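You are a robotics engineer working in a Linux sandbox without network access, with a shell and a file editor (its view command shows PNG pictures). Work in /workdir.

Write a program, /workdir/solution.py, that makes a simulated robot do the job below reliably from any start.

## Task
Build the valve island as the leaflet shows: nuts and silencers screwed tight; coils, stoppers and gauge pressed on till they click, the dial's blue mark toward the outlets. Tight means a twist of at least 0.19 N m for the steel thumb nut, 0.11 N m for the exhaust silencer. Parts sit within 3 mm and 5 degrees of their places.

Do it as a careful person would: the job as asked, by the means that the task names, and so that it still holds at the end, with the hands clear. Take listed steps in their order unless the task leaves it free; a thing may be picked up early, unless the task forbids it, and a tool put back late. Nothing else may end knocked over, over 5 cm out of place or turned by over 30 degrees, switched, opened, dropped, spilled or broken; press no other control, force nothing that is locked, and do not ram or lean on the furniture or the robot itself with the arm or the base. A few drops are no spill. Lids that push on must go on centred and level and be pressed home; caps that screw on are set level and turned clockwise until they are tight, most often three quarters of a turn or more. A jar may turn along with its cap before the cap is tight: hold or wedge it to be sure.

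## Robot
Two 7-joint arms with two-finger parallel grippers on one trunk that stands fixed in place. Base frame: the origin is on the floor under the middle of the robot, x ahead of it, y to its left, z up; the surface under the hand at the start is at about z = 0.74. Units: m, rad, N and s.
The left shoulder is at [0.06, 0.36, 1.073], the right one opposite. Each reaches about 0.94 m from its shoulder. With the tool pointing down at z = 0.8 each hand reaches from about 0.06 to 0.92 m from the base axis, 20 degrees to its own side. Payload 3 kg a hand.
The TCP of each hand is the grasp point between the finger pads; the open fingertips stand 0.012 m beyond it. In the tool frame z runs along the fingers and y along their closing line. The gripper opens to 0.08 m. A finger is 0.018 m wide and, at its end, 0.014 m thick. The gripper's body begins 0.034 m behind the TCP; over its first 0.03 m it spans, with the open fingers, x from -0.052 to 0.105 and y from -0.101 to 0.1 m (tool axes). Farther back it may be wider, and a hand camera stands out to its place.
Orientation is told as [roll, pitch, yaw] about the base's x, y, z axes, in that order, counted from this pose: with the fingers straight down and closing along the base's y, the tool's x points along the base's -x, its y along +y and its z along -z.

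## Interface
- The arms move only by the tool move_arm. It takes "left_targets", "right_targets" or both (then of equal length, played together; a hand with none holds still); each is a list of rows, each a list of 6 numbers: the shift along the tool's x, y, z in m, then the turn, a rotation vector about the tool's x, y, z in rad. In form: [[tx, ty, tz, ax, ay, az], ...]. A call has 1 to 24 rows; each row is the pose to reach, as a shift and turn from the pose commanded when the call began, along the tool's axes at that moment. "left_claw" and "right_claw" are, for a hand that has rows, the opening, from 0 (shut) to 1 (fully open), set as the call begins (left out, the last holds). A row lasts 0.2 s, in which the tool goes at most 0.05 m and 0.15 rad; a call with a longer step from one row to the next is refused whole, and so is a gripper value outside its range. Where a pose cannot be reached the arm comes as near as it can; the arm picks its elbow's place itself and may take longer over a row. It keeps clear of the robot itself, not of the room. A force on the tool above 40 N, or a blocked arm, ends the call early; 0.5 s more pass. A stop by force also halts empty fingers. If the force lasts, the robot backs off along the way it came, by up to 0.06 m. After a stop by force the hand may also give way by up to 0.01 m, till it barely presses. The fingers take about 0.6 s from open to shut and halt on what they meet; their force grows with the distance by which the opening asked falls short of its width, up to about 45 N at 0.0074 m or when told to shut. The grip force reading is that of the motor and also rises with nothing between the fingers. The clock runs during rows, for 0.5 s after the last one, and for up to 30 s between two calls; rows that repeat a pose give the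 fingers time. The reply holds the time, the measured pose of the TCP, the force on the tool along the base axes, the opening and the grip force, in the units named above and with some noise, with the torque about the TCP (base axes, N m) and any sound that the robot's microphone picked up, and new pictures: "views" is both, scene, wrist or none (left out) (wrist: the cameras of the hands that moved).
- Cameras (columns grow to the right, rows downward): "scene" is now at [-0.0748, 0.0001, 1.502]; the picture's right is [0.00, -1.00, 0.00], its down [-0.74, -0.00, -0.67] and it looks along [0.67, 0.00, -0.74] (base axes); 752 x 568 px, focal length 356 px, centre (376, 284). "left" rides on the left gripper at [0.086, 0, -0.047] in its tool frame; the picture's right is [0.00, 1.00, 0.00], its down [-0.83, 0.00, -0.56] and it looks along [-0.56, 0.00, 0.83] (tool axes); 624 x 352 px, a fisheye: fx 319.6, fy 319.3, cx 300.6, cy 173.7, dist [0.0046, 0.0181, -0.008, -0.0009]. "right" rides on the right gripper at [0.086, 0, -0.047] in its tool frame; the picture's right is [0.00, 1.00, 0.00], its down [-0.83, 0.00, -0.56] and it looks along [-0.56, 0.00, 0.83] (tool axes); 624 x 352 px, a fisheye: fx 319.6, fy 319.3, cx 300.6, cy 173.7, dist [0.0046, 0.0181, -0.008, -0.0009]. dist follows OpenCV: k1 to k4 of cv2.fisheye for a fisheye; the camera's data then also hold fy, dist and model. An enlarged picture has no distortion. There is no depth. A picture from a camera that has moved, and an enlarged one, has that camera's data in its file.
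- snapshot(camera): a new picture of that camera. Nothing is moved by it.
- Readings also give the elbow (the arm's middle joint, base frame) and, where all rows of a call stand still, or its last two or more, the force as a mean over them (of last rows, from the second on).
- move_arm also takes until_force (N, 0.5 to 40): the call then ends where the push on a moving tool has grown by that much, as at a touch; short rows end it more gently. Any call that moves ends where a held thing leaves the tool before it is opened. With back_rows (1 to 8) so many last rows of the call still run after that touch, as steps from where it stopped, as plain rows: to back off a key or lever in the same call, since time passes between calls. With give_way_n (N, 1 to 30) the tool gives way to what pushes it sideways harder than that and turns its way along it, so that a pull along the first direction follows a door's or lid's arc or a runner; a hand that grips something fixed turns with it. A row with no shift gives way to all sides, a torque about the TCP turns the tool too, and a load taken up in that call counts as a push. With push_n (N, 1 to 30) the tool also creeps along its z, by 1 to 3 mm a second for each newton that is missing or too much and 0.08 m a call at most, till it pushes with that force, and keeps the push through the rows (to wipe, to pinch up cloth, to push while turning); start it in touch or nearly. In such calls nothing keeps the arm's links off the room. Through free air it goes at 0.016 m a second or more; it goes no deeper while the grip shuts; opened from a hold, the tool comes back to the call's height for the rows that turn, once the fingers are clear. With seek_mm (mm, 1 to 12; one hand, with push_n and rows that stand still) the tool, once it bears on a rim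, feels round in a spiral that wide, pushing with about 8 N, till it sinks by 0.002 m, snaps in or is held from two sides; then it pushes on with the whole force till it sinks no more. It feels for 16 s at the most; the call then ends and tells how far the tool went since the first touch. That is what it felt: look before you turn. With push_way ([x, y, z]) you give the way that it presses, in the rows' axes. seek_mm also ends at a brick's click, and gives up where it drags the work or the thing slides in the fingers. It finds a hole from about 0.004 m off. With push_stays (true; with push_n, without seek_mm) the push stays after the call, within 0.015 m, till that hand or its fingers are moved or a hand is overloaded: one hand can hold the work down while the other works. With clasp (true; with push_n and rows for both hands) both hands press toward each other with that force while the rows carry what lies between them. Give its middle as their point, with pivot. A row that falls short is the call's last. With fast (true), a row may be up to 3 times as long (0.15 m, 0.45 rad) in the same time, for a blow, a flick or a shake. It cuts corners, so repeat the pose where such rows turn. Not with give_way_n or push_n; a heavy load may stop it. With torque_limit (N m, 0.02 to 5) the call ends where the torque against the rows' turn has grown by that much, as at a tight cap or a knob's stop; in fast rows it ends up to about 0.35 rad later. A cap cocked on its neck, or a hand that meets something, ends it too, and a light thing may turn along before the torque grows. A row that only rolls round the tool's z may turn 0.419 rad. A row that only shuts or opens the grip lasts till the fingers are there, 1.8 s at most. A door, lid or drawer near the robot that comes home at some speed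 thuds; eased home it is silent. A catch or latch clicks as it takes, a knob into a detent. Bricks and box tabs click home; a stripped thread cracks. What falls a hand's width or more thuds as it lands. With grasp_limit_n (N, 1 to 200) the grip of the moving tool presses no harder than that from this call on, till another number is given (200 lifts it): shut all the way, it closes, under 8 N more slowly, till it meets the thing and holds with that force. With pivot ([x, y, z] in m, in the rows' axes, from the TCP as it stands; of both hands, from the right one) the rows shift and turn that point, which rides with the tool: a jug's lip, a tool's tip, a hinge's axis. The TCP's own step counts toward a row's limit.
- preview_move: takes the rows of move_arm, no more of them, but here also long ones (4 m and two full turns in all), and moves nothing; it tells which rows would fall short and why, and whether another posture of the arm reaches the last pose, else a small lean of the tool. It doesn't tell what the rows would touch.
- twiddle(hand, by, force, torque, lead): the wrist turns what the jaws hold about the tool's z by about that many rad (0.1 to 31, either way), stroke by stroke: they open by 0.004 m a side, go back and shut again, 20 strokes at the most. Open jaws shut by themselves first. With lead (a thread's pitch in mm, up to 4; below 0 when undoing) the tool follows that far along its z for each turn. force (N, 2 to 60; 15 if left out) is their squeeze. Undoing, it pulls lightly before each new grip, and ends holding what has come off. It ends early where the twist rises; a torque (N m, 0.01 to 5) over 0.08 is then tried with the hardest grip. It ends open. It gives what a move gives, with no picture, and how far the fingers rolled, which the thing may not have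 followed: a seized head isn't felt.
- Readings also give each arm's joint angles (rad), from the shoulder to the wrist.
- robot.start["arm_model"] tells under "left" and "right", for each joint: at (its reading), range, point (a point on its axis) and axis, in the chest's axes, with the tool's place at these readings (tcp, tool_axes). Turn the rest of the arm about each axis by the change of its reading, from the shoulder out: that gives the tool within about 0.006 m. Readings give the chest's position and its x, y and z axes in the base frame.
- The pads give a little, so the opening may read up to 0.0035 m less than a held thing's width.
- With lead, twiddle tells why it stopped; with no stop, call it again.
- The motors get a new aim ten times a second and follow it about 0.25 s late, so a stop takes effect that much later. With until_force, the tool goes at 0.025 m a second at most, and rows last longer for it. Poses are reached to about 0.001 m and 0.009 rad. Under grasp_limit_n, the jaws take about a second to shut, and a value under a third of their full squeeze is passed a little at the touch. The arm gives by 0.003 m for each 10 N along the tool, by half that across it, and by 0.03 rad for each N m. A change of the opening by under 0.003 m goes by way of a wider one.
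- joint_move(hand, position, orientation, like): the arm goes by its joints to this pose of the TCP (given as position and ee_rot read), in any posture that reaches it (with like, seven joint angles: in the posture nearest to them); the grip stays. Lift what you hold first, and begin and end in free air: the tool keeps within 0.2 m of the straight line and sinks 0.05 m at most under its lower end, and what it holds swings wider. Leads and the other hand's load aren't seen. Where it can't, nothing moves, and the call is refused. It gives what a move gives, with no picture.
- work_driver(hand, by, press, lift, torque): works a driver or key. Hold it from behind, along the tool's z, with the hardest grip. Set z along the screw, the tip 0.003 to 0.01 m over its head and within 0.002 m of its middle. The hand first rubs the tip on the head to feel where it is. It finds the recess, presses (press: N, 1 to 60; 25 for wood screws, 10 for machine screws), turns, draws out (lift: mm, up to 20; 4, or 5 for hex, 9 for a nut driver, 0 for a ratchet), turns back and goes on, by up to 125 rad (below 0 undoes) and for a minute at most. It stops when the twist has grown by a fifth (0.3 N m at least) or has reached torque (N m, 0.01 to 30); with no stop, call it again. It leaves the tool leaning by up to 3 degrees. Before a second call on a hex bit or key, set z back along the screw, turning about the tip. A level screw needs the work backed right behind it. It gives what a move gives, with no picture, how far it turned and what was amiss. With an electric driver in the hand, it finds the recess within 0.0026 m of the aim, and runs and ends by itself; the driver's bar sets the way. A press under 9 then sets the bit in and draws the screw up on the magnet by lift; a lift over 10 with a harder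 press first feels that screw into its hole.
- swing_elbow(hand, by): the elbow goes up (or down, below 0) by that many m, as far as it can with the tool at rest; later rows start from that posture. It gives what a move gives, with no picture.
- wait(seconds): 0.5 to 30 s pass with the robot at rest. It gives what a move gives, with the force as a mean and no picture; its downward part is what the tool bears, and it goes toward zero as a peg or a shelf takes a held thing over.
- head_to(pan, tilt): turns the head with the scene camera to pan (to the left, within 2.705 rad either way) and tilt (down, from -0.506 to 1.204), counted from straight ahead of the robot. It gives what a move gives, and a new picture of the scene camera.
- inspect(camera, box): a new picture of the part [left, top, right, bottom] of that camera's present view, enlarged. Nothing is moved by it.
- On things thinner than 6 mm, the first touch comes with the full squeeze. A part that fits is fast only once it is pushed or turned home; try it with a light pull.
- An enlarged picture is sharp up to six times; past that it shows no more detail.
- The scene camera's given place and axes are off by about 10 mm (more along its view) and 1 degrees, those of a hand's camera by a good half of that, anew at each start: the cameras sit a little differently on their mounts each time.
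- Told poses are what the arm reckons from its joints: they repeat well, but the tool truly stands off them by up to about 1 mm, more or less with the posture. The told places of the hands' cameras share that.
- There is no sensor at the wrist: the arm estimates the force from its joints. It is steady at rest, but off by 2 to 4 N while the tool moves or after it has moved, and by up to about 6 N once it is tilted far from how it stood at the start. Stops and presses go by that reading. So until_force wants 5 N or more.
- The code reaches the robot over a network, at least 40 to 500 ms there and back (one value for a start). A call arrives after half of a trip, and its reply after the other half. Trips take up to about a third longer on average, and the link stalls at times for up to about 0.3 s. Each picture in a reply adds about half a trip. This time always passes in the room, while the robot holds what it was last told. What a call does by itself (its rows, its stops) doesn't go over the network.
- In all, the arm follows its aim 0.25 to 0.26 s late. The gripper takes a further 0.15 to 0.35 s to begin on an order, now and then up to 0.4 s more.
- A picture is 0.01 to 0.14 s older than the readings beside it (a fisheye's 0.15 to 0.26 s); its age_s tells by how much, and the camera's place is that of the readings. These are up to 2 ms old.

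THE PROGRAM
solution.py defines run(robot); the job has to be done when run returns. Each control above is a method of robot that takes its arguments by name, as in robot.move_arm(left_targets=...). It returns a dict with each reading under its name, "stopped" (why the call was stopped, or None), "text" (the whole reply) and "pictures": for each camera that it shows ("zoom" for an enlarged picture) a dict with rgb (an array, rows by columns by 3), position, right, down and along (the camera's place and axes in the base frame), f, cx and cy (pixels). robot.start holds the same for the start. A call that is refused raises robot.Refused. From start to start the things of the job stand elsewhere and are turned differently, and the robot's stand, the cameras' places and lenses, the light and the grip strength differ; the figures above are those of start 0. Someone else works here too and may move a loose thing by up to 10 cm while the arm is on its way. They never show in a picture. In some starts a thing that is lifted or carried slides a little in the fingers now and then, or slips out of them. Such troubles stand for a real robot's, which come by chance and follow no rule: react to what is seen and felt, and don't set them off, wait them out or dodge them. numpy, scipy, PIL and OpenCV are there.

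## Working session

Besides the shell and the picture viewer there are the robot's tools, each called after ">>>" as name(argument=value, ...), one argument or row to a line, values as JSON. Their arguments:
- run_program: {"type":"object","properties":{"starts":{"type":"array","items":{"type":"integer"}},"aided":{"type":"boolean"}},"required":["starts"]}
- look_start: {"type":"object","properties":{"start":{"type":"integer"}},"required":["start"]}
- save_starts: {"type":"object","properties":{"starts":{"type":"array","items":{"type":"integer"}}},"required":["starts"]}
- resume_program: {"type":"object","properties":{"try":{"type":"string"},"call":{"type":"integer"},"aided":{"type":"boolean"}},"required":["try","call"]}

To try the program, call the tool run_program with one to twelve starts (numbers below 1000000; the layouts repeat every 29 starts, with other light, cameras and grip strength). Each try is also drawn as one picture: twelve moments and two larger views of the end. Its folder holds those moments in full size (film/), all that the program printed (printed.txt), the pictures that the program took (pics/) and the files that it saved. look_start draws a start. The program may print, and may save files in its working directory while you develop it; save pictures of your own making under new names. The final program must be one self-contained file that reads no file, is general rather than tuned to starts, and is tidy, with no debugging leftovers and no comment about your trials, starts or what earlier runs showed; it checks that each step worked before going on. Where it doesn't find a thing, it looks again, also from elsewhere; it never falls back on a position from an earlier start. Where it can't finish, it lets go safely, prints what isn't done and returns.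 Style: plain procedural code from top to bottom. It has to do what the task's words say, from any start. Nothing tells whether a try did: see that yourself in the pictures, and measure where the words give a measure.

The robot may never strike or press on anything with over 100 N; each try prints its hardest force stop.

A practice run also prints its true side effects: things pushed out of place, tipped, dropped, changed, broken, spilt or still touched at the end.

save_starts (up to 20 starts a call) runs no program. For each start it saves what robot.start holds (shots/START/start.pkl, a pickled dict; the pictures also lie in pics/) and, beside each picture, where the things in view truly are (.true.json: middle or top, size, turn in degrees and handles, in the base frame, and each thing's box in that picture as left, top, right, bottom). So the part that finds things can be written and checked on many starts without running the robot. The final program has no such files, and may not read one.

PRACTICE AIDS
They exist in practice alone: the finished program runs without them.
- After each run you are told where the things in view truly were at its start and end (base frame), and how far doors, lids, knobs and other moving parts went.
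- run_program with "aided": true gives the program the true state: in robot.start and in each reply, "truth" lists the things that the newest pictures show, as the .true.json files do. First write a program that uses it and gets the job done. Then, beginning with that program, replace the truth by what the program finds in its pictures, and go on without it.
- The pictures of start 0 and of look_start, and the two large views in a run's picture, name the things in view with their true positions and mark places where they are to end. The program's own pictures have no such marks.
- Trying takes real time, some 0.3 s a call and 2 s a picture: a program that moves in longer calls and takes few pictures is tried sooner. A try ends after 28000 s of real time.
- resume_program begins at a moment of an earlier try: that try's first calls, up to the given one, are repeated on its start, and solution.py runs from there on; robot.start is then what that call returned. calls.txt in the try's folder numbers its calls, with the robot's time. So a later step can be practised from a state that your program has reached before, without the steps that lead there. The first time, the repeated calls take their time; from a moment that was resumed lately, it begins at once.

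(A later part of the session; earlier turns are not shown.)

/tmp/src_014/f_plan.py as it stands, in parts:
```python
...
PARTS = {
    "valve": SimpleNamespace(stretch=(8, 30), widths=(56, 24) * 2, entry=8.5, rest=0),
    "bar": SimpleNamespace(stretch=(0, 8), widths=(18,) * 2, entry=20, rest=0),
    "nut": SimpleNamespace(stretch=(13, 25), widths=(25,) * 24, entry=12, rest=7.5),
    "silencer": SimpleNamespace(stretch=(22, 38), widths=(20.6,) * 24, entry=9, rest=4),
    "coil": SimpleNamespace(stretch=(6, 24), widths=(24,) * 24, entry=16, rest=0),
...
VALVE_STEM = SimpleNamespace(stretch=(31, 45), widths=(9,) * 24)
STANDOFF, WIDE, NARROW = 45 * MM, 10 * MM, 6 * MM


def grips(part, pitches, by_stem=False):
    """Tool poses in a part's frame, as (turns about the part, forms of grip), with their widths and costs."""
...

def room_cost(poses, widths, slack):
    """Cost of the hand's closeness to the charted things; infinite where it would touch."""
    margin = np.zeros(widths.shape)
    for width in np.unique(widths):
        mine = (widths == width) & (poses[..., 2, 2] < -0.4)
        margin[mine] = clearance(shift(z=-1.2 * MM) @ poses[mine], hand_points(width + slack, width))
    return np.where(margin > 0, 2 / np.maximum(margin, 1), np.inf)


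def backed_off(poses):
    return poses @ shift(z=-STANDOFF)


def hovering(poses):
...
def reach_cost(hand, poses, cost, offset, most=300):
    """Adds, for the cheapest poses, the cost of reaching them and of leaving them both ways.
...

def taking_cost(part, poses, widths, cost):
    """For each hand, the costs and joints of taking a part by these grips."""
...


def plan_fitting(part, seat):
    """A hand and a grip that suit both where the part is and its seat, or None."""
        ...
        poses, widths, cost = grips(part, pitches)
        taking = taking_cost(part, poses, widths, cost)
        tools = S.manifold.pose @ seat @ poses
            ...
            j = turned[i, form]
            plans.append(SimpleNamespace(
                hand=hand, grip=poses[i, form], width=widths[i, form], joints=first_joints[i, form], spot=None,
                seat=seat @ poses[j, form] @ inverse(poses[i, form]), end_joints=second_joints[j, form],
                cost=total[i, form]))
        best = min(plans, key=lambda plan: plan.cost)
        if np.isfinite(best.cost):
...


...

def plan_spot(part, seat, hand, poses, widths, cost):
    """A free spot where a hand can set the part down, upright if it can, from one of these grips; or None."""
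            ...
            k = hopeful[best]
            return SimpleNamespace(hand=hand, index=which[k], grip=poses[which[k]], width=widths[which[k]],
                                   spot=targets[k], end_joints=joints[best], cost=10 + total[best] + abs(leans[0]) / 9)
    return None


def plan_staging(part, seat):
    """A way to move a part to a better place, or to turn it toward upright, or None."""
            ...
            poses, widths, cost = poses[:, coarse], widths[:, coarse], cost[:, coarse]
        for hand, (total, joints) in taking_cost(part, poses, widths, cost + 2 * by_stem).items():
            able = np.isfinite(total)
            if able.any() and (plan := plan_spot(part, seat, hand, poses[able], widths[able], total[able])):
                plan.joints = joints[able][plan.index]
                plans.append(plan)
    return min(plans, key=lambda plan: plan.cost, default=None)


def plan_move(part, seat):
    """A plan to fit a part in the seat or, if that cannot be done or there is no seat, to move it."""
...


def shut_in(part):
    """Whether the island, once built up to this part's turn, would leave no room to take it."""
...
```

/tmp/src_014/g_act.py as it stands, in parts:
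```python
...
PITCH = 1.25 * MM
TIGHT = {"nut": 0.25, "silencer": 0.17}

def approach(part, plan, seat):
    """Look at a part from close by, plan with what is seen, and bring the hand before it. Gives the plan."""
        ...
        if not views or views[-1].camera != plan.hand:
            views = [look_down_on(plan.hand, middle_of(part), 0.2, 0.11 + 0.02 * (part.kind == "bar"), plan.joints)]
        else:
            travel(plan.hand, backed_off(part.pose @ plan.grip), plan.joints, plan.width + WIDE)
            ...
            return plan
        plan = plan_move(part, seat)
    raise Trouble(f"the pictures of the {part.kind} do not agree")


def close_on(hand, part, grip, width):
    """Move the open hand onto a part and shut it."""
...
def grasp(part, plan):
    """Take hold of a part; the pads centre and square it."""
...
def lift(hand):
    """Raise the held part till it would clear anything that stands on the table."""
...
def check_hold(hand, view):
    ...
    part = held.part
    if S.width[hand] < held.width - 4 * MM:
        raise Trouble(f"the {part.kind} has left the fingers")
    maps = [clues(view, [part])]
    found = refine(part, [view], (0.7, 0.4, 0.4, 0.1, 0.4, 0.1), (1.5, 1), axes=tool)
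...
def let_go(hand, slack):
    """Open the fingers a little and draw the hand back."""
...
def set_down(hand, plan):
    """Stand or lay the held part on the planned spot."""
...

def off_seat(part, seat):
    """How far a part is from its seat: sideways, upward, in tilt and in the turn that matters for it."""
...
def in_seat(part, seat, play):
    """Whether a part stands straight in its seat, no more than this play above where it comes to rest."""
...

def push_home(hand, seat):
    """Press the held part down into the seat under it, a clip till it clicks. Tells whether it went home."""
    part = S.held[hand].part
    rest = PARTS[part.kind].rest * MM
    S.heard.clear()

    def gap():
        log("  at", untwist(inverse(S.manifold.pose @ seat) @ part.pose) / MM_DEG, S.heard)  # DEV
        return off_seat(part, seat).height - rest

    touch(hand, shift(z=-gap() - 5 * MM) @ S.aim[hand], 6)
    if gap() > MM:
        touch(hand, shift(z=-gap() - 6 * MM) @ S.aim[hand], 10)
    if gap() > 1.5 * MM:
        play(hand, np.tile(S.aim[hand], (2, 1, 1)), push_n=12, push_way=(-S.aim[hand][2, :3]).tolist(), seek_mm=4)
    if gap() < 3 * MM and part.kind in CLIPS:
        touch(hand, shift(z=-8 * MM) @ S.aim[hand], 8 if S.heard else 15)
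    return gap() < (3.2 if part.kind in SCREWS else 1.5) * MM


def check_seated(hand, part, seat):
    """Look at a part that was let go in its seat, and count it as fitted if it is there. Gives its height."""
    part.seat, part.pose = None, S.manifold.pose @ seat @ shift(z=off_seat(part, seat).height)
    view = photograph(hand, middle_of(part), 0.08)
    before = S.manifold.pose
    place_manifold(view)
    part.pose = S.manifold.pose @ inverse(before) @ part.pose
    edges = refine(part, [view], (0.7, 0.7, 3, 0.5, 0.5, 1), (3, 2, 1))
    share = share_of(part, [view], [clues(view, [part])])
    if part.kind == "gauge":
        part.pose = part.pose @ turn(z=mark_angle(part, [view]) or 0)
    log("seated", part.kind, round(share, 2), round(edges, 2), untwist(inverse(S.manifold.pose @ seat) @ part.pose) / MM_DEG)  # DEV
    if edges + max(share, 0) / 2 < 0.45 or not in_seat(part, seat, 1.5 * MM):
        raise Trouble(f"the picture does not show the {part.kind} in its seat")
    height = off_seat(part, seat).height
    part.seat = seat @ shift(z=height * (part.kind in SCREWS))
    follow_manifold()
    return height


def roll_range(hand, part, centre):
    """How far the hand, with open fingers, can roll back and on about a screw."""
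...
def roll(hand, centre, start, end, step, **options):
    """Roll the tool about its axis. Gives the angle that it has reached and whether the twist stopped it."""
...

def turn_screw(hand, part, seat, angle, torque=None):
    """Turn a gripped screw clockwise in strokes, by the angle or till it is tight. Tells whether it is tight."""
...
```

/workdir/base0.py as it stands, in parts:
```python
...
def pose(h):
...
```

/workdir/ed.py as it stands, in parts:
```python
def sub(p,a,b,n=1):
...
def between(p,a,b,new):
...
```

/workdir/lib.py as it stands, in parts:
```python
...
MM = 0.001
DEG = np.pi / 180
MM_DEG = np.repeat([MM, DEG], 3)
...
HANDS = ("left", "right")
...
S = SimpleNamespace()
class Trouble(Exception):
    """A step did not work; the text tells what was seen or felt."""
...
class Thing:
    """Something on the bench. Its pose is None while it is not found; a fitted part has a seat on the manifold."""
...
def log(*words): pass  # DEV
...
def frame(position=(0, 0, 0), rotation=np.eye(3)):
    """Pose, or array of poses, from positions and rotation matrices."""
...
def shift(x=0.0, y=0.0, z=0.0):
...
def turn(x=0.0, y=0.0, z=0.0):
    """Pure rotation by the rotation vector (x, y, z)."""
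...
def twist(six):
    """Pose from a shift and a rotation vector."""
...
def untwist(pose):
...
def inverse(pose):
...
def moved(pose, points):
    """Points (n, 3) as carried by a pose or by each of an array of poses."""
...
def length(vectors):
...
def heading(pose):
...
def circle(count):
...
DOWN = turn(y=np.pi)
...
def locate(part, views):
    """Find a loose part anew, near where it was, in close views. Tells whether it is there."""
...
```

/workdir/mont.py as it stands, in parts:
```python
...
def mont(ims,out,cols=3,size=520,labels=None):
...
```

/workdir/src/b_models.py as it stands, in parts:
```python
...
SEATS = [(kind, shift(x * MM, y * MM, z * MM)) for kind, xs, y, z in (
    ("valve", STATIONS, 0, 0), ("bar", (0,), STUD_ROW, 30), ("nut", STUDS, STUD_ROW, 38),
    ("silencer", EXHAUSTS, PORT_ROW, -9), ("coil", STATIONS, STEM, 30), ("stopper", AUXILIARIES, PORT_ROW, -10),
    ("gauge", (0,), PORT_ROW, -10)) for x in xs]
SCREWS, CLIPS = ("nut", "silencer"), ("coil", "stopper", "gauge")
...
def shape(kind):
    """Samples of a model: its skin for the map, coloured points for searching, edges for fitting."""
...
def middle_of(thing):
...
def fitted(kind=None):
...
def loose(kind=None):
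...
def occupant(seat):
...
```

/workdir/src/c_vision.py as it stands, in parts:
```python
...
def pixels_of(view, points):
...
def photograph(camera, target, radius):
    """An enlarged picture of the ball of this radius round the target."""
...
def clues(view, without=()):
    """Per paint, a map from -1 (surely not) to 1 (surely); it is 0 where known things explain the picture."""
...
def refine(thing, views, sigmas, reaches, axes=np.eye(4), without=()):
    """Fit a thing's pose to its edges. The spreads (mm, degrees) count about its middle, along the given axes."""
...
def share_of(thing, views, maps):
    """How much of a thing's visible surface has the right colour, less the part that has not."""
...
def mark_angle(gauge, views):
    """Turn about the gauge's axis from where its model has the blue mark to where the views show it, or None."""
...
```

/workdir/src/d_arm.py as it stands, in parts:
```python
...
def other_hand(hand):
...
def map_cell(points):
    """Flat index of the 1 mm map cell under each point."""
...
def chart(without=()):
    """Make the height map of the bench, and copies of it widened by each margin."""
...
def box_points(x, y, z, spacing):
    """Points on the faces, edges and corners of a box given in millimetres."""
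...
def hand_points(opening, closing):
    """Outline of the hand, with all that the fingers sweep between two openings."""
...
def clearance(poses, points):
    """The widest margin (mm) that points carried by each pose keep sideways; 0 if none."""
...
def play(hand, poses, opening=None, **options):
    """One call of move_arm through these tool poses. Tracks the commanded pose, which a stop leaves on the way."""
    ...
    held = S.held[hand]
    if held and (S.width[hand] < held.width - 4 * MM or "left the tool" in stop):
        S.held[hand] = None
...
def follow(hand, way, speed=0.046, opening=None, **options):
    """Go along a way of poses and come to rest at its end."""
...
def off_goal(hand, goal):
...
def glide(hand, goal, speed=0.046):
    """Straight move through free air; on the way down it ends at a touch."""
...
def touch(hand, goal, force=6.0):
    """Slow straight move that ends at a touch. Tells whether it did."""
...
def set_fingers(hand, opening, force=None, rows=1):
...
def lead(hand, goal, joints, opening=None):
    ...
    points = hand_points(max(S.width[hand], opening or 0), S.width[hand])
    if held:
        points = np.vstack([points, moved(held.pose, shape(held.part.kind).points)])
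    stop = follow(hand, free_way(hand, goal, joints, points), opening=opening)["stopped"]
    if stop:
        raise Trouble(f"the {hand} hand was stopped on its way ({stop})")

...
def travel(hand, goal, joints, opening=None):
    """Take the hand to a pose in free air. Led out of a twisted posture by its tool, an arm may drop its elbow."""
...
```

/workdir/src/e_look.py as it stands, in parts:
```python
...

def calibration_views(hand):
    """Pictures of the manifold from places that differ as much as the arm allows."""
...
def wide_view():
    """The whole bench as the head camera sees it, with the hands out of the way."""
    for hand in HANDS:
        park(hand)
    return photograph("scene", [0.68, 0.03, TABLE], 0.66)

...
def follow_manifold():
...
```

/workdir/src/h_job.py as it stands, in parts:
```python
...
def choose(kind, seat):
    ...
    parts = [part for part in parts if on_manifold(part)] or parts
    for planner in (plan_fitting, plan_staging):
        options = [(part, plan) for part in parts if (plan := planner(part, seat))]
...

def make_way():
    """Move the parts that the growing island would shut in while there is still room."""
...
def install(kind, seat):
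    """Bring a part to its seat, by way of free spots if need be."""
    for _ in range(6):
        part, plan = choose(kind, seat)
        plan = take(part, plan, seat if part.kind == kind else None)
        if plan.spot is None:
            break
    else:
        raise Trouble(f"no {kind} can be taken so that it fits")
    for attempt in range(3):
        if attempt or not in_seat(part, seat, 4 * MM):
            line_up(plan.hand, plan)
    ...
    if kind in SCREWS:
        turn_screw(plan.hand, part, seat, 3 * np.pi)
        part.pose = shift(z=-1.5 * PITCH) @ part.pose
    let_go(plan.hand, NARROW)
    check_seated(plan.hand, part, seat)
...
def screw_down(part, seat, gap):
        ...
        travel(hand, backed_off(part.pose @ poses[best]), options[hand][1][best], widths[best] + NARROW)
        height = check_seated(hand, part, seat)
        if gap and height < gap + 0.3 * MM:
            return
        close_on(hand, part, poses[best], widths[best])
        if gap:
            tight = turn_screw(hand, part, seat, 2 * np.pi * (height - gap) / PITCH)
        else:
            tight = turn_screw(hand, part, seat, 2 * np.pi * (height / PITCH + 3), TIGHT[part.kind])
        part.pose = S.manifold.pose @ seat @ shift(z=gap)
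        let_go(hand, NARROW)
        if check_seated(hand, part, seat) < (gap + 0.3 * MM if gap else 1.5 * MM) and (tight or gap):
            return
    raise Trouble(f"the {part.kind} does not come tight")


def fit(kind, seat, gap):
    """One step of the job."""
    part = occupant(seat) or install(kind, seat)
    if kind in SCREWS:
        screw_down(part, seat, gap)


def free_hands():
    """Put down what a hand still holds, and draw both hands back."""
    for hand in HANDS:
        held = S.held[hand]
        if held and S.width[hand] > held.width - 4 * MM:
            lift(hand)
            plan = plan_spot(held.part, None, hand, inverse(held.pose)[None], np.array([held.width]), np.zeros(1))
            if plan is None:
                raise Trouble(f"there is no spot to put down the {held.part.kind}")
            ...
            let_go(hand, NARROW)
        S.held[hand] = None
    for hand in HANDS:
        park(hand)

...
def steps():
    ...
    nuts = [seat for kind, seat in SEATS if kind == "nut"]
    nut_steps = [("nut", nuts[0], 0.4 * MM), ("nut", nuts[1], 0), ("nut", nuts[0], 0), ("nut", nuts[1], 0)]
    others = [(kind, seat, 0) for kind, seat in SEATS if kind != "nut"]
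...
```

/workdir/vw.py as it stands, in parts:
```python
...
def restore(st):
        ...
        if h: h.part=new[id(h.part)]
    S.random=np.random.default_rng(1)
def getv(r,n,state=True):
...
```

View /workdir/v/m.png

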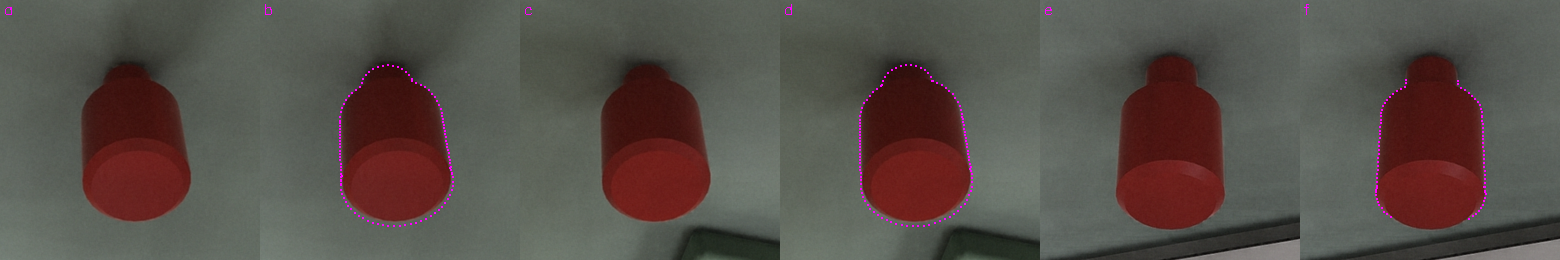

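```bash
cd /workdir; python3 - <<'E'
from ed import *
# ---- planner
between('src/f_plan.py','def room_cost','def backed_off','''def room_cost(poses, widths, slack):
    """Cost of the hand's closeness to the charted things, sideways and below; infinite where it would touch."""
    cost = np.full(widths.shape, np.inf)
    for width in np.unique(widths):
        points = hand_points(width + slack, width)
        mine = (widths == width) & (poses[..., 2, 2] < -0.4)
        margin = clearance(shift(z=-1.2 * MM) @ poses[mine], points)
        mine[mine] = margin > 0
        cost[mine] = 2 / margin[margin > 0] + 0.8 * (clearance(shift(z=-3.5 * MM) @ poses[mine], points) == 0)
    return cost


''')
sub('src/f_plan.py','def taking_cost(part, poses, widths, cost):','def taking_cost(part, hands, poses, widths, cost):')
sub('src/f_plan.py','''    for hand in HANDS:
        total, joints = reach_cost(hand, tools, cost, backed_off, 600)''','''    for hand in hands:
        total, joints = reach_cost(hand, tools, cost, backed_off, 600)''')
sub('src/f_plan.py','def plan_fitting(part, seat):','def plan_fitting(part, seat, hands=HANDS):')
sub('src/f_plan.py','taking = taking_cost(part, poses, widths, cost)','taking = taking_cost(part, hands, poses, widths, cost)')
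sub('src/f_plan.py','''        for hand in HANDS:
            first, first_joints = taking[hand]
''','''        for hand, (first, first_joints) in taking.items():
''')
sub('src/f_plan.py','''            plans.append(SimpleNamespace(
                hand=hand, grip=poses[i, form], width=widths[i, form], joints=first_joints[i, form], spot=None,
                seat=seat @ poses[j, form] @ inverse(poses[i, form]), end_joints=second_joints[j, form],
                cost=total[i, form]))
''','''            plans.append(Plan(hand, poses[i, form], widths[i, form], total[i, form], first_joints[i, form],
                              second_joints[j, form], seat=seat @ poses[j, form] @ inverse(poses[i, form])))
''')
sub('src/f_plan.py','''            return SimpleNamespace(hand=hand, index=which[k], grip=poses[which[k]], width=widths[which[k]],
                                   spot=targets[k], end_joints=joints[best], cost=10 + total[best] + abs(leans[0]) / 9)
''','''            return Plan(hand, poses[which[k]], widths[which[k]], total[best] + abs(leans[0]) / 9,
                        first_joints[which[k]], joints[best], spot=targets[k])
''')
sub('src/f_plan.py','def plan_spot(part, seat, hand, poses, widths, cost):','def plan_spot(part, seat, hand, poses, widths, cost, first_joints):')
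sub('src/f_plan.py','def plan_staging(part, seat):','def plan_staging(part, seat, hands=HANDS):')
sub('src/f_plan.py','''        for hand, (total, joints) in taking_cost(part, poses, widths, cost + 2 * by_stem).items():
            able = np.isfinite(total)
            if able.any() and (plan := plan_spot(part, seat, hand, poses[able], widths[able], total[able])):
                plan.joints = joints[able][plan.index]
                plans.append(plan)
    return min(plans, key=lambda plan: plan.cost, default=None)
''','''        for hand, (total, joints) in taking_cost(part, hands, poses, widths, cost + 2 * by_stem).items():
            able = np.isfinite(total)
            if able.any():
                plans.append(plan_spot(part, seat, hand, poses[able], widths[able], total[able], joints[able]))
    return min(filter(None, plans), key=lambda plan: plan.cost, default=None)
''')
between('src/f_plan.py','def plan_move','def shut_in','''def plan_push(part, seat, hands=HANDS):
    """A way to push a part toward open ground with the shut fingertips, or None."""
    chart(without=[part])
    hull = moved(part.pose, shape(part.kind).hull)
    middle, floor, count = middle_of(part), hull[:, 2].min(), 6000
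    ways = turn(z=S.random.uniform(0, 2 * np.pi, count))[:, :3]
    ahead, aside = ways[..., 0], ways[..., 1]
    tools = turn(*S.random.normal(0, 0.3, (2, count))) @ turn(z=S.random.uniform(0, 2 * np.pi, count)) @ DOWN
    tips = moved(tools, box_points((-9, 9), (-15, 15), (-5, 12), 30))
    run_up = ((middle - hull) @ ahead.T).max(0) + (tips * ahead[:, None]).sum(2).max(1) + 3 * MM
    offside = S.random.uniform(-0.7, 0.7, count) * ((hull - middle) @ aside.T).max(0)
    tools[:, :3, 3] = middle - run_up[:, None] * ahead + offside[:, None] * aside
    tools[:, 2, 3] = floor + 3.5 * MM - tips[..., 2].min(1)
    cost = abs(offside) / 0.02 + 3 * (1 + tools[:, 2, 2])
    ring = middle + 0.04 * np.c_[np.cos(circle(24)), np.sin(circle(24)), np.zeros(24)]
    cost += 6 * (S.heights[map_cell(ring + PUSH * ahead[:, None])] > floor + 9 * MM).mean(1)
    for gone in np.linspace(0, PUSH, 7):
        able = np.isfinite(cost)
        cost[able] += room_cost(frame(gone * ahead[able]) @ tools[able], np.zeros(able.sum()), 0) / 7
        cost[able] += 2 * (S.heights[map_cell(hull + gone * ahead[able, None])] > hull[:, 2] + 2 * MM).mean(1)
    plans = []
    for hand in hands:
        total, joints = reach_cost(hand, tools, cost, backed_off)
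        total, _ = reach_cost(hand, frame(PUSH * ahead) @ tools, total, backed_off)
        best = np.argmin(total)
        if np.isfinite(total[best]):
            plans.append(Plan(hand, inverse(part.pose) @ tools[best], 0, total[best], joints[best], push=ahead[best]))
    return min(plans, key=lambda plan: plan.cost, default=None)


def plan_move(part, seat, hand):
    """A plan to fit a part in the seat or, if that cannot be done, to move it; with this hand if possible."""
    for planner in (plan_fitting, plan_staging, plan_push):
        if plan := planner(part, seat, [hand]) or planner(part, seat, [other_hand(hand)]):
            return plan
    raise Trouble(f"no hand finds room to take the {part.kind}")


''')
sub('src/f_plan.py','STANDOFF, WIDE, NARROW = 45 * MM, 10 * MM, 6 * MM\n','''STANDOFF, WIDE, NARROW, PUSH = 45 * MM, 10 * MM, 6 * MM, 55 * MM


@dataclass
class Plan:
    """How a hand takes a part (the tool's pose in the part's frame), and where to: a seat, a spot, or pushed away."""
    hand: str
    grip: np.ndarray
    width: float
    cost: float
    joints: np.ndarray
    end_joints: np.ndarray = None
    seat: np.ndarray = None
    spot: np.ndarray = None
    push: np.ndarray = None
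''')
# ---- handling
sub('src/g_act.py','''            views = [look_down_on(plan.hand, middle_of(part), 0.2, 0.11 + 0.02 * (part.kind == "bar"), plan.joints)]
''','''            distance = 0.3 if part.kind == "bar" else 0.2
            views = [look_down_on(plan.hand, middle_of(part), distance, 0.55 * distance, plan.joints)]
''')
sub('src/g_act.py','plan = plan_move(part, seat)','plan = plan_move(part, seat, plan.hand)')
sub('src/g_act.py','''    if S.width[hand] < held.width - 4 * MM:
        raise Trouble(f"the {part.kind} has left the fingers")
''','')
sub('src/g_act.py','''def off_seat(''','''def push_away(part, plan):
    """Push a part along the ground with the shut fingertips."""
    hand, start = plan.hand, part.pose @ plan.grip
    set_fingers(hand, 0, force=15)
    glide(hand, start, speed=0.005)
    touch(hand, shift(*PUSH * plan.push) @ start, 7)
    follow(hand, (shift(*-4 * MM * plan.push) @ S.aim[hand] @ shift(z=[0, -STANDOFF])), 0.02)
    part.pose = shift(*(S.tool[hand][:2, 3] - backed_off(start)[:2, 3])) @ part.pose


def off_seat(''')
between('src/g_act.py','def push_home','def roll_range','''def push_home(hand, seat):
    """Press the held part down into the seat under it, a clip till it clicks. Tells whether it went home."""
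    part = S.held[hand].part
    rest = PARTS[part.kind].rest * MM
    S.heard.clear()

    def gap():
        log("  at", untwist(inverse(S.manifold.pose @ seat) @ part.pose) / MM_DEG, S.heard)  # DEV
        return off_seat(part, seat).height - rest

    touch(hand, shift(z=-gap() - 5 * MM) @ S.aim[hand], 6)
    if gap() > 2 * MM:
        touch(hand, shift(z=-gap() - 6 * MM) @ S.aim[hand], 10)
    if gap() > 2.5 * MM:
        play(hand, np.tile(S.aim[hand], (2, 1, 1)), push_n=12, push_way=(-S.aim[hand][2, :3]).tolist(), seek_mm=4)
    if gap() > 3.2 * MM or part.kind not in CLIPS:
        return gap() < 3.2 * MM
    touch(hand, shift(z=-8 * MM) @ S.aim[hand], 8 if clicked() else 18)
    if clicked():
        return True
    glide(hand, S.tool[hand] @ shift(z=-4 * MM), speed=0.002)
    return gap() < 2 * MM and S.heard == []


def clicked():
    return any("snap" in sound or "click" in sound for sound in S.heard)


def find_in_seat(part, seat, views):
    """Fit a part to views of its seat, trying each height at which it may stand. Tells whether it is there."""
    expected, maps, best = off_seat(part, seat).height, [clues(view, [part]) for view in views], None
    for height in [expected] + list(np.arange(0, 9, 2) * MM):
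        trial = Thing(part.kind, S.manifold.pose @ seat @ shift(z=height))
        edges = refine(trial, views, (0.5, 0.5, 1.5, 0.4, 0.4, 1), (2, 1.2, 1), without=[part])
        worth = edges + max(share_of(trial, views, maps), 0) / 2 - 8 * abs(off_seat(trial, seat).height - expected)
        if best is None or worth > best:
            part.pose, best = trial.pose, worth
        if best > 0.8:
            break
    if part.kind == "gauge":
        part.pose = part.pose @ turn(z=mark_angle(part, views) or 0)
    log("seated", part.kind, round(best, 2), round(expected / MM, 1), untwist(inverse(S.manifold.pose @ seat) @ part.pose) / MM_DEG)  # DEV
    return best > 0.5 and in_seat(part, seat, 2 * MM)


def check_seated(hand, part, seat):
    """Look at a part that was let go in its seat, in doubt from other sides too, and count it as fitted."""
    height = off_seat(part, seat).height
    part.seat, part.pose = None, S.manifold.pose @ seat @ shift(z=height)
    for attempt in range(3):
        view = look_aslant(hand, middle_of(part)) if attempt else photograph(hand, middle_of(part), 0.08)
        place_manifold(view)
        part.pose = S.manifold.pose @ seat @ shift(z=height)
        if find_in_seat(part, seat, [view]):
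            part.seat = seat @ shift(z=off_seat(part, seat).height * (part.kind in SCREWS))
            return follow_manifold()
    raise Trouble(f"the pictures do not show the {part.kind} in its seat")


''')
between('src/g_act.py','def turn_screw','','''def turn_screw(hand, part, seat, angle, twists=()):
    """Turn a gripped screw clockwise in strokes. Tells whether it has twice stood a twist.

    It is run down by the angle with a light grip, which slips once it is seated. Then the hardest grip
    tries the twists, each from a new hold, as a twist only counts from where a stroke begins.
    """
    centre, opening, now = S.aim[hand], S.width[hand] + NARROW + MM, 0.0
    first, last = roll_range(hand, part, shift(z=-off_seat(part, seat).height) @ centre)
    log("rolls", first, last, angle)  # DEV
    if last - first < 0.5:
        raise Trouble(f"the hand has no room to turn the {part.kind}")
    while angle > 0.1:
        if last - now < 0.35:
            now, _ = roll(hand, centre, now, first, 0.41, opening=opening)
        set_fingers(hand, 0, force=15)
        stroke = min(last - now, angle, 7)
        centre = centre @ shift(z=PITCH * stroke / (2 * np.pi))
        now, _ = roll(hand, centre, now, now + stroke, 0.41)
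        angle -= stroke
    stood = 0
    for torque in twists:
        now, _ = roll(hand, centre, now, np.clip(now - 0.4, first, max(first, last - 1.2)), 0.41, opening=opening)
        set_fingers(hand, 0, force=200)
        start = now  # DEV
        now, stopped = roll(hand, centre, now, min(last, now + 1.1), 0.06, torque_limit=torque)
        log("stroke", torque, round(now - start, 2), stopped, round(S.width[hand] / MM, 1))  # DEV
        stood += stopped
        if stood == 2:
            return True
    return False
''')
sub('src/g_act.py','TIGHT = {"nut": 0.25, "silencer": 0.17}','TWISTS = {"nut": (0.3, 0.25) + (0.2,) * 6, "silencer": (0.2, 0.2) + (0.15,) * 6}')
sub('src/e_look.py','def calibration_views','''def look_aslant(hand, target):
    """A close picture of the target from another side than the one that the hand's camera is on."""
    poses, joints, cost = viewpoints(hand, target, (0.17, 0.22), (-0.3, 0, 0.3))
    novelty = length(poses[:, :3, 0] - S.tool[hand][:3, 0])
    distance = length((poses @ S.lens[hand].pose)[:, :3, 3] - target)
    best = np.argmin(cost - np.minimum(novelty, 1.3) + 10 * distance + 0.5 * S.random.random(len(cost)))
    travel(hand, poses[best], joints[best], opening=0.06)
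    return photograph(hand, target, 0.09)


def calibration_views''')
# ---- job
between('src/h_job.py','    for planner in (plan_fitting, plan_staging):','def make_way','''    for planner in (plan_fitting, plan_staging, plan_push):
        options = [(part, plan) for part in parts if (plan := planner(part, seat))]
        if options:
            return min(options, key=lambda option: option[1].cost)
        if planner is plan_staging:
            gaps = {other: length(middle_of(other) - middle_of(parts[0])) for other in loose() if other.pose is not None}
            for other in sorted(gaps, key=gaps.get):
                if other.kind != kind and gaps[other] < 0.1 and (plan := plan_staging(other, None)):
                    return other, plan
    raise Trouble(f"no hand finds room to take a {kind}")


def take(part, plan, seat):
    """Grasp a part; if it cannot go straight to the seat, get it to a better place. Gives the plan as carried out."""
    plan = approach(part, plan, seat)
    log("plan", part.kind, plan.hand, "fit" if plan.seat is not None else "stage" if plan.push is None else "push", round(plan.cost, 2), middle_of(part), untwist(DOWN @ plan.grip) / MM_DEG)  # DEV
    if plan.push is not None:
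        push_away(part, plan)
        return plan
    grasp(part, plan)
    if plan.spot is not None:
        lift(plan.hand)
        set_down(plan.hand, plan)
    return plan


''')
sub('src/h_job.py','''        if plan.spot is None:
            break''','''        if plan.seat is not None:
            break''')
sub('src/h_job.py','''    for _ in range(6):
        part, plan = choose''','''    for _ in range(8):
        part, plan = choose''')
sub('src/h_job.py','''    for attempt in range(3):
        if attempt or not in_seat''','''    S.doubted = kind
    for attempt in range(3):
        if attempt or not in_seat''')
sub('src/h_job.py','''        turn_screw(plan.hand, part, seat, 3 * np.pi)
        part.pose = shift(z=-1.5 * PITCH) @ part.pose
''','''        turn_screw(plan.hand, part, seat, 2 * np.pi)
        part.pose = shift(z=-PITCH) @ part.pose
''')
between('src/h_job.py','        height = check_seated(hand, part, seat)','def free_hands','''        check_seated(hand, part, seat)
        height = off_seat(part, seat).height
        if gap and height < gap + 0.5 * MM:
            return
        if off_goal(hand, backed_off(part.pose @ poses[best]) @ shift(z=0)) and length(S.tool[hand][:3, 3] - backed_off(part.pose @ poses[best])[:3, 3]) > 8 * MM:
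            travel(hand, backed_off(part.pose @ poses[best]), options[hand][1][best], widths[best] + NARROW)
        close_on(hand, part, poses[best], widths[best])
        angle = 2 * np.pi * (height - gap) / PITCH
        tight = turn_screw(hand, part, seat, angle) if gap else turn_screw(hand, part, seat, 1.15 * angle + 1, TWISTS[part.kind])
        part.pose = S.manifold.pose @ seat @ shift(z=gap)
        let_go(hand, NARROW)
        check_seated(hand, part, seat)
        if off_seat(part, seat).height < (gap + 0.5 * MM if gap else 2.2 * MM) and (tight or gap):
            return
    raise Trouble(f"the {part.kind} does not come tight")


def fit(kind, seat, gap):
    """One step of the job."""
    part = occupant(seat) or install(kind, seat)
    if kind in SCREWS:
        S.doubted = kind
        screw_down(part, seat, gap)
    S.doubted = None


''')
sub('src/h_job.py','''        if off_goal(hand, backed_off(part.pose @ poses[best]) @ shift(z=0)) and length(S.tool[hand][:3, 3] - backed_off(part.pose @ poses[best])[:3, 3]) > 8 * MM:
''','''        if length((inverse(S.tool[hand]) @ part.pose)[:2, 3]) > 5 * MM:
''')
sub('src/h_job.py','''        if held and S.width[hand] > held.width - 4 * MM:
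            lift(hand)
            plan = plan_spot(held.part, None, hand, inverse(held.pose)[None], np.array([held.width]), np.zeros(1))
''','''        if held:
            lift(hand)
            plan = plan_spot(held.part, None, hand, inverse(held.pose)[None], np.array([held.width]), np.zeros(1),
                             S.joints[hand][None])
''')
sub('src/h_job.py','''        S.held[hand] = None
    for hand in HANDS:
        park''','''    for hand in HANDS:
        park''')
sub('src/h_job.py','nuts[0], 0.4 * MM','nuts[0], 0.6 * MM')
E
python3 build.py hooks; sed -n '/^def screw_down/,/^def fit/p' src/h_job.py; cat t18.py lay.py
```

```text
def screw_down(part, seat, gap):
    """Turn a screw that stands in its seat till only the gap is left under it, or with no gap till it is tight."""
    for _ in range(5):
        poses, widths, cost = grips(part, (0,))
        chart(without=[part])
        room = room_cost(S.manifold.pose @ seat @ poses, widths, NARROW)
        cost = cost + room + 4 * np.isinf(room).mean(0) + sum(np.isinf(np.roll(room, k, 0)) for k in range(-4, 5)) / 4
        options = {hand: reach_cost(hand, part.pose @ poses, cost, backed_off) for hand in HANDS}
        totals = {hand: total + 0.1 * length(joints - S.joints[hand]) for hand, (total, joints) in options.items()}
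        hand = min(HANDS, key=lambda hand: totals[hand].min())
        best = np.unravel_index(np.argmin(totals[hand]), cost.shape)
        if np.isinf(totals[hand][best]):
            raise Trouble(f"no hand finds room to turn the {part.kind}")
        travel(hand, backed_off(part.pose @ poses[best]), options[hand][1][best], widths[best] + NARROW)
        check_seated(hand, part, seat)
        height = off_seat(part, seat).height
        if gap and height < gap + 0.5 * MM:
            return
        if length((inverse(S.tool[hand]) @ part.pose)[:2, 3]) > 5 * MM:
            travel(hand, backed_off(part.pose @ poses[best]), options[hand][1][best], widths[best] + NARROW)
        close_on(hand, part, poses[best], widths[best])
        angle = 2 * np.pi * (height - gap) / PITCH
        tight = turn_screw(hand, part, seat, angle) if gap else turn_screw(hand, part, seat, 1.15 * angle + 1, TWISTS[part.kind])
        part.pose = S.manifold.pose @ seat @ shift(z=gap)
        let_go(hand, NARROW)
        check_seated(hand, part, seat)
        if off_seat(part, seat).height < (gap + 0.5 * MM if gap else 2.2 * MM) and (tight or gap):
            return
    raise Trouble(f"the {part.kind} does not come tight")


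def fit(kind, seat, gap):
from lay import *
import time,sys
lib.head_views=lambda: (_ for _ in ()).throw(Trouble('missing'))
for n in eval(sys.argv[1]):
    load_layout(n); t0=time.process_time(); out=[]
    for part in loose():
        if part.pose is not None and length(middle_of(part)-middle_of(S.manifold))<.25 and shut_in(part):
            plan=plan_staging(part,None); out.append(f'WAY {part.kind} {plan and round(plan.cost)}')
            if plan: part.pose=plan.spot
    for kind,seat in SEATS:
        txt=kind[:3]
        try:
            for k in range(6):
                part,plan=choose(kind,seat)
                pitch=round(np.degrees(np.arccos(np.clip(-plan.grip[2,2],-1,1))))
                txt+=f' {plan.hand[0].upper()}{plan.cost:.0f}'+(f'p{pitch}' if pitch else '')
                if plan.spot is None: break
                txt+=f'[{part.kind[:3]*(part.kind!=kind)}{tilt(part.pose)/DEG:.0f}>{tilt(plan.spot)/DEG:.0f} z{(moved(plan.spot,shape(part.kind).hull)[:,2].min()-TABLE)*1e3:.0f}]'
                part.pose=plan.spot
            else: txt+=' LOOP'; part=loose(kind)[0]
            part.seat=seat; follow_manifold()
        except Trouble as e:
            part=([p for p in loose(kind) if p.pose is not None] or loose(kind))[0]
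            txt+=' FAIL '+str(e)[:14]+(str(middle_of(part).round(2)) if part.pose is not None else ''); part.seat=seat; follow_manifold()
        if '[' in txt or 'FAIL' in txt or plan.cost>5: out.append(txt)
    print(n,f'{time.process_time()-t0:.0f}s',' | '.join(out),flush=True)
from dat import *
from vw import restore, getv
from mont import mont
import os
def load_layout(n,report=False):
    rs=sorted(glob.glob(f'/workdir/runs/01[13]_start{n}'))
    if rs:
        p=min(glob.glob(rs[-1]+'/state_*.pkl'),key=lambda p:int(p.split('_')[-1][:-4])); restore(pickle.load(open(p,'rb')))
    else:
        vars(S).clear(); vars(S).update(pickle.load(open(f'/workdir/v/su{n}.pkl','rb')))
    S.mirages=[]; S.held=dict.fromkeys(HANDS)
    for p in true_parts(n):
        c=[t for t in S.parts if t.kind==p.kind and t.pose is not None and length(middle_of(t)-p.centre)<.02]
        if not c:
            if report: print(n,'MISSED',p.kind,p.centre,p.tilt)
            t=[t for t in S.parts if t.kind==p.kind and (t.pose is None or not any(length(middle_of(t)-q.centre)<.02 for q in true_parts(n)))][0]; t.pose=rested(t.kind,(p.pose@turn(y=p.tilt*DEG))[None],ground())[0]
        elif report and (abs(tilt(c[0].pose)/DEG-p.tilt)>5 or length(middle_of(c[0])-p.centre)>.005): print(n,'off',p.kind,(middle_of(c[0])-p.centre)*1e3,round(tilt(c[0].pose)/DEG),p.tilt)
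    if report and loose('gauge')[0].pose is None: print(n,'no gauge')
    chart()
    for h in HANDS: S.joints[h]=postures(h,PARKED[h][None])[0][0]
```

```bash
cd /workdir; python3 - <<'E'
from ed import *
sub('src/g_act.py','''    if clicked():
        return True
    glide(hand, S.tool[hand] @ shift(z=-4 * MM), speed=0.002)
    return gap() < 2 * MM and S.heard == []
''','''    return clicked() or gap() < 2 * MM and touch(hand, shift(z=5 * MM) @ S.aim[hand], 5) and not S.heard
''')
sub('src/g_act.py','''"""Press the held part down into the seat under it, a clip till it clicks. Tells whether it went home."""''','''"""Press the held part down into its seat. Tells whether it is home: a clip must click, or else stand a pull."""''')
sub('src/d_arm.py','(S.width[hand] < held.width - 4 * MM or','(S.width[hand] < 4 * MM or')
between('src/h_job.py','def screw_down','def fit(','''def plan_turning(part, seat):
    """A hand and a grip that leave much room for turning a screw that stands in its seat."""
    poses, widths, cost = grips(part, (0,))
    chart(without=[part])
    room = room_cost(S.manifold.pose @ seat @ poses, widths, NARROW)
    cost = cost + room + 4 * np.isinf(room).mean(0) + sum(np.isinf(np.roll(room, k, 0)) for k in range(-4, 5)) / 4
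    plans = []
    for hand in HANDS:
        total, joints = reach_cost(hand, part.pose @ poses, cost, backed_off)
        total += 0.1 * length(joints - S.joints[hand])
        best = np.unravel_index(np.argmin(total), total.shape)
        plans.append(Plan(hand, poses[best], widths[best], total[best], joints[best]))
    if np.isinf([plan.cost for plan in plans]).all():
        raise Trouble(f"no hand finds room to turn the {part.kind}")
    return min(plans, key=lambda plan: plan.cost)


def screw_down(part, seat, gap):
    """Turn a screw that stands in its seat till only the gap is left under it, or with no gap till it is tight."""
    for _ in range(5):
        plan = plan_turning(part, seat)
        hand = plan.hand
        travel(hand, backed_off(part.pose @ plan.grip), plan.joints, plan.width + NARROW)
        check_seated(hand, part, seat)
        way = off_seat(part, seat).height - gap
        if gap and way < 0.5 * MM:
            return
        travel(hand, backed_off(part.pose @ plan.grip), plan.joints, plan.width + NARROW)
        close_on(hand, part, plan.grip, plan.width)
        if gap:
            turn_screw(hand, part, seat, 2 * np.pi * way / PITCH)
        tight = not gap and turn_screw(hand, part, seat, 2.3 * np.pi * way / PITCH + 1, TWISTS[part.kind])
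        part.pose = S.manifold.pose @ seat @ shift(z=gap)
        let_go(hand, NARROW)
        check_seated(hand, part, seat)
        way = off_seat(part, seat).height - gap
        if gap and way < 0.5 * MM or tight and way < 2.2 * MM:
            return
    raise Trouble(f"the {part.kind} does not come tight")


''')
s=open('/workdir/src/h_job.py').read(); i=s.index('def plan_turning'); j=s.index('def screw_down'); blk=s[i:j]
open('/workdir/src/h_job.py','w').write(s[:i]+s[j:])
sub('src/f_plan.py','def plan_move(',blk+'def plan_move(')
sub('vw.py',"    S.random=np.random.default_rng(1)","    S.random=np.random.default_rng(1); S.doubted=None")
sub('lay.py',"S.mirages=[];","S.mirages=[]; S.doubted=None;")
sub('t18.py',"if plan.spot is None: break","if plan.seat is not None: break\n                if plan.push is not None: txt+=' PUSH'; part.pose=shift(*PUSH*plan.push)@part.pose; continue")
E
python3 build.py hooks
cat > t27.py <<'E'
from vw import *
import time
verbose()
v=getv('014_start19',96); part=[p for p in loose('silencer')][0]
print(locate(part,[v]),part.pose.round(3))
for k in range(3):
    t0=time.process_time(); p=plan_move(part,SEATS[8][1],'right'); 
    print(p.hand,p.cost,p.push,(part.pose@p.grip).round(3).tolist(),time.process_time()-t0)
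im=overlay(v); tool=part.pose@p.grip
for g,c in ((0,(255,255,0)),(PUSH,(0,255,255))):
    for u,w in pixels_of(v,moved(shift(*g*p.push)@tool,hand_points(0,0)[:260])).round().astype(int):
        if 0<u<im.shape[1] and 0<w<im.shape[0]: im[w:w+3,u:u+3]=c
mont([im],'/workdir/v/m.png',1,620,['push'])
E
python3 t27.py;  (timeout 500 python3 t26.py nut,silencer,bar '014_start*' 40 > v/a.txt 2>&1 &  timeout 500 python3 t26.py coil,stopper,gauge '01[14]_start*' 30 > v/b.txt 2>&1; wait); cat v/a.txt v/b.txt
```

```text
locate silencer [ 0.77 -0.18  0.76] 91:0.80/0.86/1.86 51:0.54/0.32/1.02 0:0.61/0.28/0.87 180:0.23/0.23/0.36
True [[-0.31  0.84 -0.44  0.78]
 [ 0.17 -0.4  -0.9  -0.17]
 [-0.93 -0.36 -0.02  0.75]
 [ 0.    0.    0.    1.  ]]
69 fits
bar box False True 8.0 | n 2377 d [-0.05  0.72] ok 1.0
bar box True False 8.0 | n 127 d [-0.17  0.17] ok 0.93
bar other | n 311 d [ 0.  -0.2] ok 0.85
nut side 12.3 | n 258 d [ 0.08 -0.28] ok 0.45
nut side 12.4 | n 180 d [-0.33 -0.01] ok 0.29
nut side 12.5 | n 120 d [0.42 0.02] ok 0.46
nut side 12.6 | n 180 d [0.35 0.01] ok 0.53
nut side 12.7 | n 60 d [0.26 0.01] ok 0.45
nut side 9.0 | n 32 d [-0.04 -0.  ] ok 0.93
nut 12.2 25.0 | n 2944 d [ 0.01 -0.18] ok 0.6
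nut 12.7 13.0 | n 698 d [0.16 0.23] ok 0.22
nut 7.4 3.2 | n 401 d [0.07 0.07] ok 0.69
nut 7.5 3.2 | n 421 d [-0.03  0.07] ok 0.69
nut 9.0 2.3 | n 1312 d [-0.02  0.01] ok 0.72
silencer side 10.5 | n 238 d [0.03 0.  ] ok 0.96
silencer 10.5 15.0 | n 167 d [ 0.02 -0.33] ok 0.39
silencer 10.5 36.6 | n 730 d [ 0.06 -0.11] ok 0.9
silencer 9.0 39.8 | n 528 d [0.01 0.02] ok 0.68
56 fits
coil side 12.0 | n 334 d [-0.04 -0.  ] ok 0.72
coil side 12.1 | n 160 d [-0.04  0.  ] ok 0.64
coil 10.5 25.0 | n 1470 d [-0.06  0.13] ok 0.5
coil 12.0 14.0 | n 406 d [0.1  0.08] ok 0.99
coil 12.0 22.9 | n 3010 d [-0.01 -0.01] ok 0.72
coil 12.0 8.0 | n 369 d [0.11 0.13] ok 0.95
coil 12.1 14.0 | n 438 d [0.03 0.09] ok 0.99
coil 12.1 8.0 | n 411 d [0.02 0.12] ok 0.91
coil 2.8 25.0 | n 394 d [ 0.   -0.05] ok 0.86
coil 2.8 25.8 | n 480 d [-0.    0.08] ok 0.89
gauge side 20.1 | n 80 d [ 0.03 -0.  ] ok 0.99
gauge 18.2 36.2 | n 1100 d [0.03 0.02] ok 1.0
gauge 18.3 36.2 | n 560 d [-0.07  0.05] ok 1.0
gauge 20.1 19.6 | n 260 d [ 0.   -0.04] ok 0.98
gauge 20.1 34.6 | n 930 d [ 0.07 -0.06] ok 0.92
stopper side 7.5 | n 360 d [-0.02  0.  ] ok 1.0
stopper 7.5 10.0 | n 183 d [-0.03 -0.06] ok 0.99
stopper 7.5 24.6 | n 716 d [ 0.03 -0.06] ok 0.98Traceback (most recent call last):
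  File "/workdir/t27.py", line 7, in <module>
    t0=time.process_time(); p=plan_move(part,SEATS[8][1],'right');
                              ~~~~~~~~~^^^^^^^^^^^^^^^^^^^^^^^^^^
  File "/workdir/lib.py", line 1656, in plan_move
    raise Trouble(f"no hand finds room to take the {part.kind}")
lib.Trouble: no hand finds room to take the silencer
```

View /workdir/v/m.png

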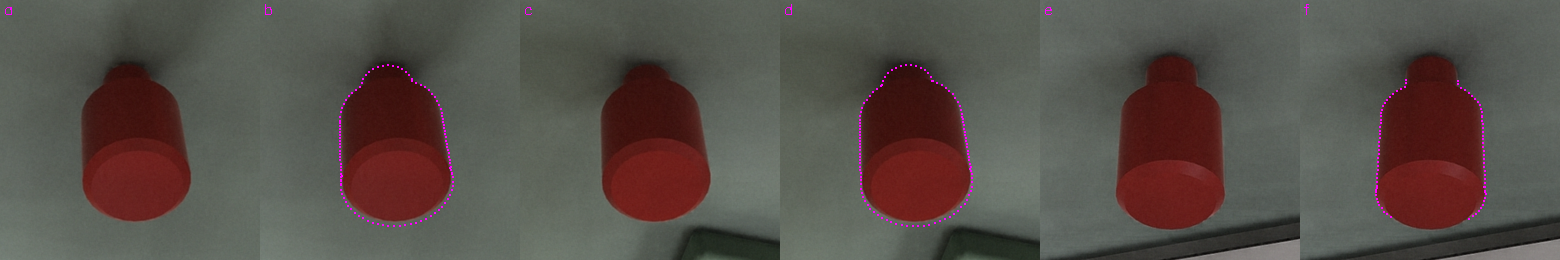

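```bash
cd /workdir; cat > t28.py <<'E'
from vw import *
v=getv('014_start19',96); part=[p for p in loose('silencer')][0]; locate(part,[v])
print('leaflet',S.leaflet.pose[:3,3],'manifold',S.manifold.pose[:3,3],heading(S.manifold.pose)/DEG, 'part in manifold',moved(inverse(S.manifold.pose),middle_of(part)[None])*1e3)
chart(without=[part]); m=middle_of(part); n=60000
tools=turn(*S.random.normal(0,.4,(2,n)))@turn(z=S.random.uniform(0,2*np.pi,n))@DOWN
tips=moved(tools,box_points((-9,9),(-15,15),(-5,12),30))
tools[:,:3,3]=m+S.random.uniform(-.05,.05,(n,3))
for lift_ in (3.5,8,12,20):
    tools[:,2,3]=.74+lift_*MM-tips[...,2].min(1)
    c=room_cost(tools,np.zeros(n),0); ok=np.isfinite(c); 
    t,j=reach_cost('right',tools,c,backed_off,2000); r=np.isfinite(t)
    print(lift_,ok.sum(),r.sum())
    if r.any():
        d=(tools[r,:2,3]-m[:2])*1e3; print(' dx',np.percentile(d[:,0],[0,10,50,90,100]).round(),'dy',np.percentile(d[:,1],[0,10,50,90,100]).round(),'tilt x',np.percentile(tools[r,0,2],[0,10,50,90,100]).round(2),'y',np.percentile(tools[r,1,2],[0,10,50,90,100]).round(2), np.histogram(heading(tools[r]),12,(-np.pi,np.pi))[0])
E
python3 t28.py
```

```text
leaflet [ 0.84 -0.1   0.74] manifold [ 0.71 -0.1   0.77] -88.92504146398261 part in manifold [[ 87.73  54.67 -14.86]]
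3.5 968 495
 dx [-33.   2.  21.  44.  50.] dy [-50. -46. -25.  24.  49.] tilt x [-0.4  -0.21 -0.04  0.28  0.44] y [-0.4  -0.07  0.21  0.4   0.62] [130   8   0  20  88  32  47   3   2  17  56  92]
8 1448 792
 dx [-33.   3.  23.  45.  50.] dy [-50. -46. -20.  30.  50.] tilt x [-0.4  -0.2  -0.03  0.29  0.44] y [-0.42 -0.11  0.19  0.41  0.68] [175  20   0  30 127  75  95  11   2  24  92 141]
12 2027 1194
 dx [-33.   3.  23.  45.  50.] dy [-50. -46. -17.  33.  50.] tilt x [-0.4  -0.19 -0.01  0.27  0.5 ] y [-0.5  -0.14  0.18  0.43  0.68] [228  37   0  47 171 127 155  33   3  47 134 212]
20 3788 1714
 dx [-49.   3.  21.  44.  50.] dy [-50. -46. -16.  34.  50.] tilt x [-0.48 -0.19  0.01  0.27  0.5 ] y [-0.56 -0.18  0.18  0.46  0.68] [298  68   1  73 214 227 240  76   4  50 178 285]
```

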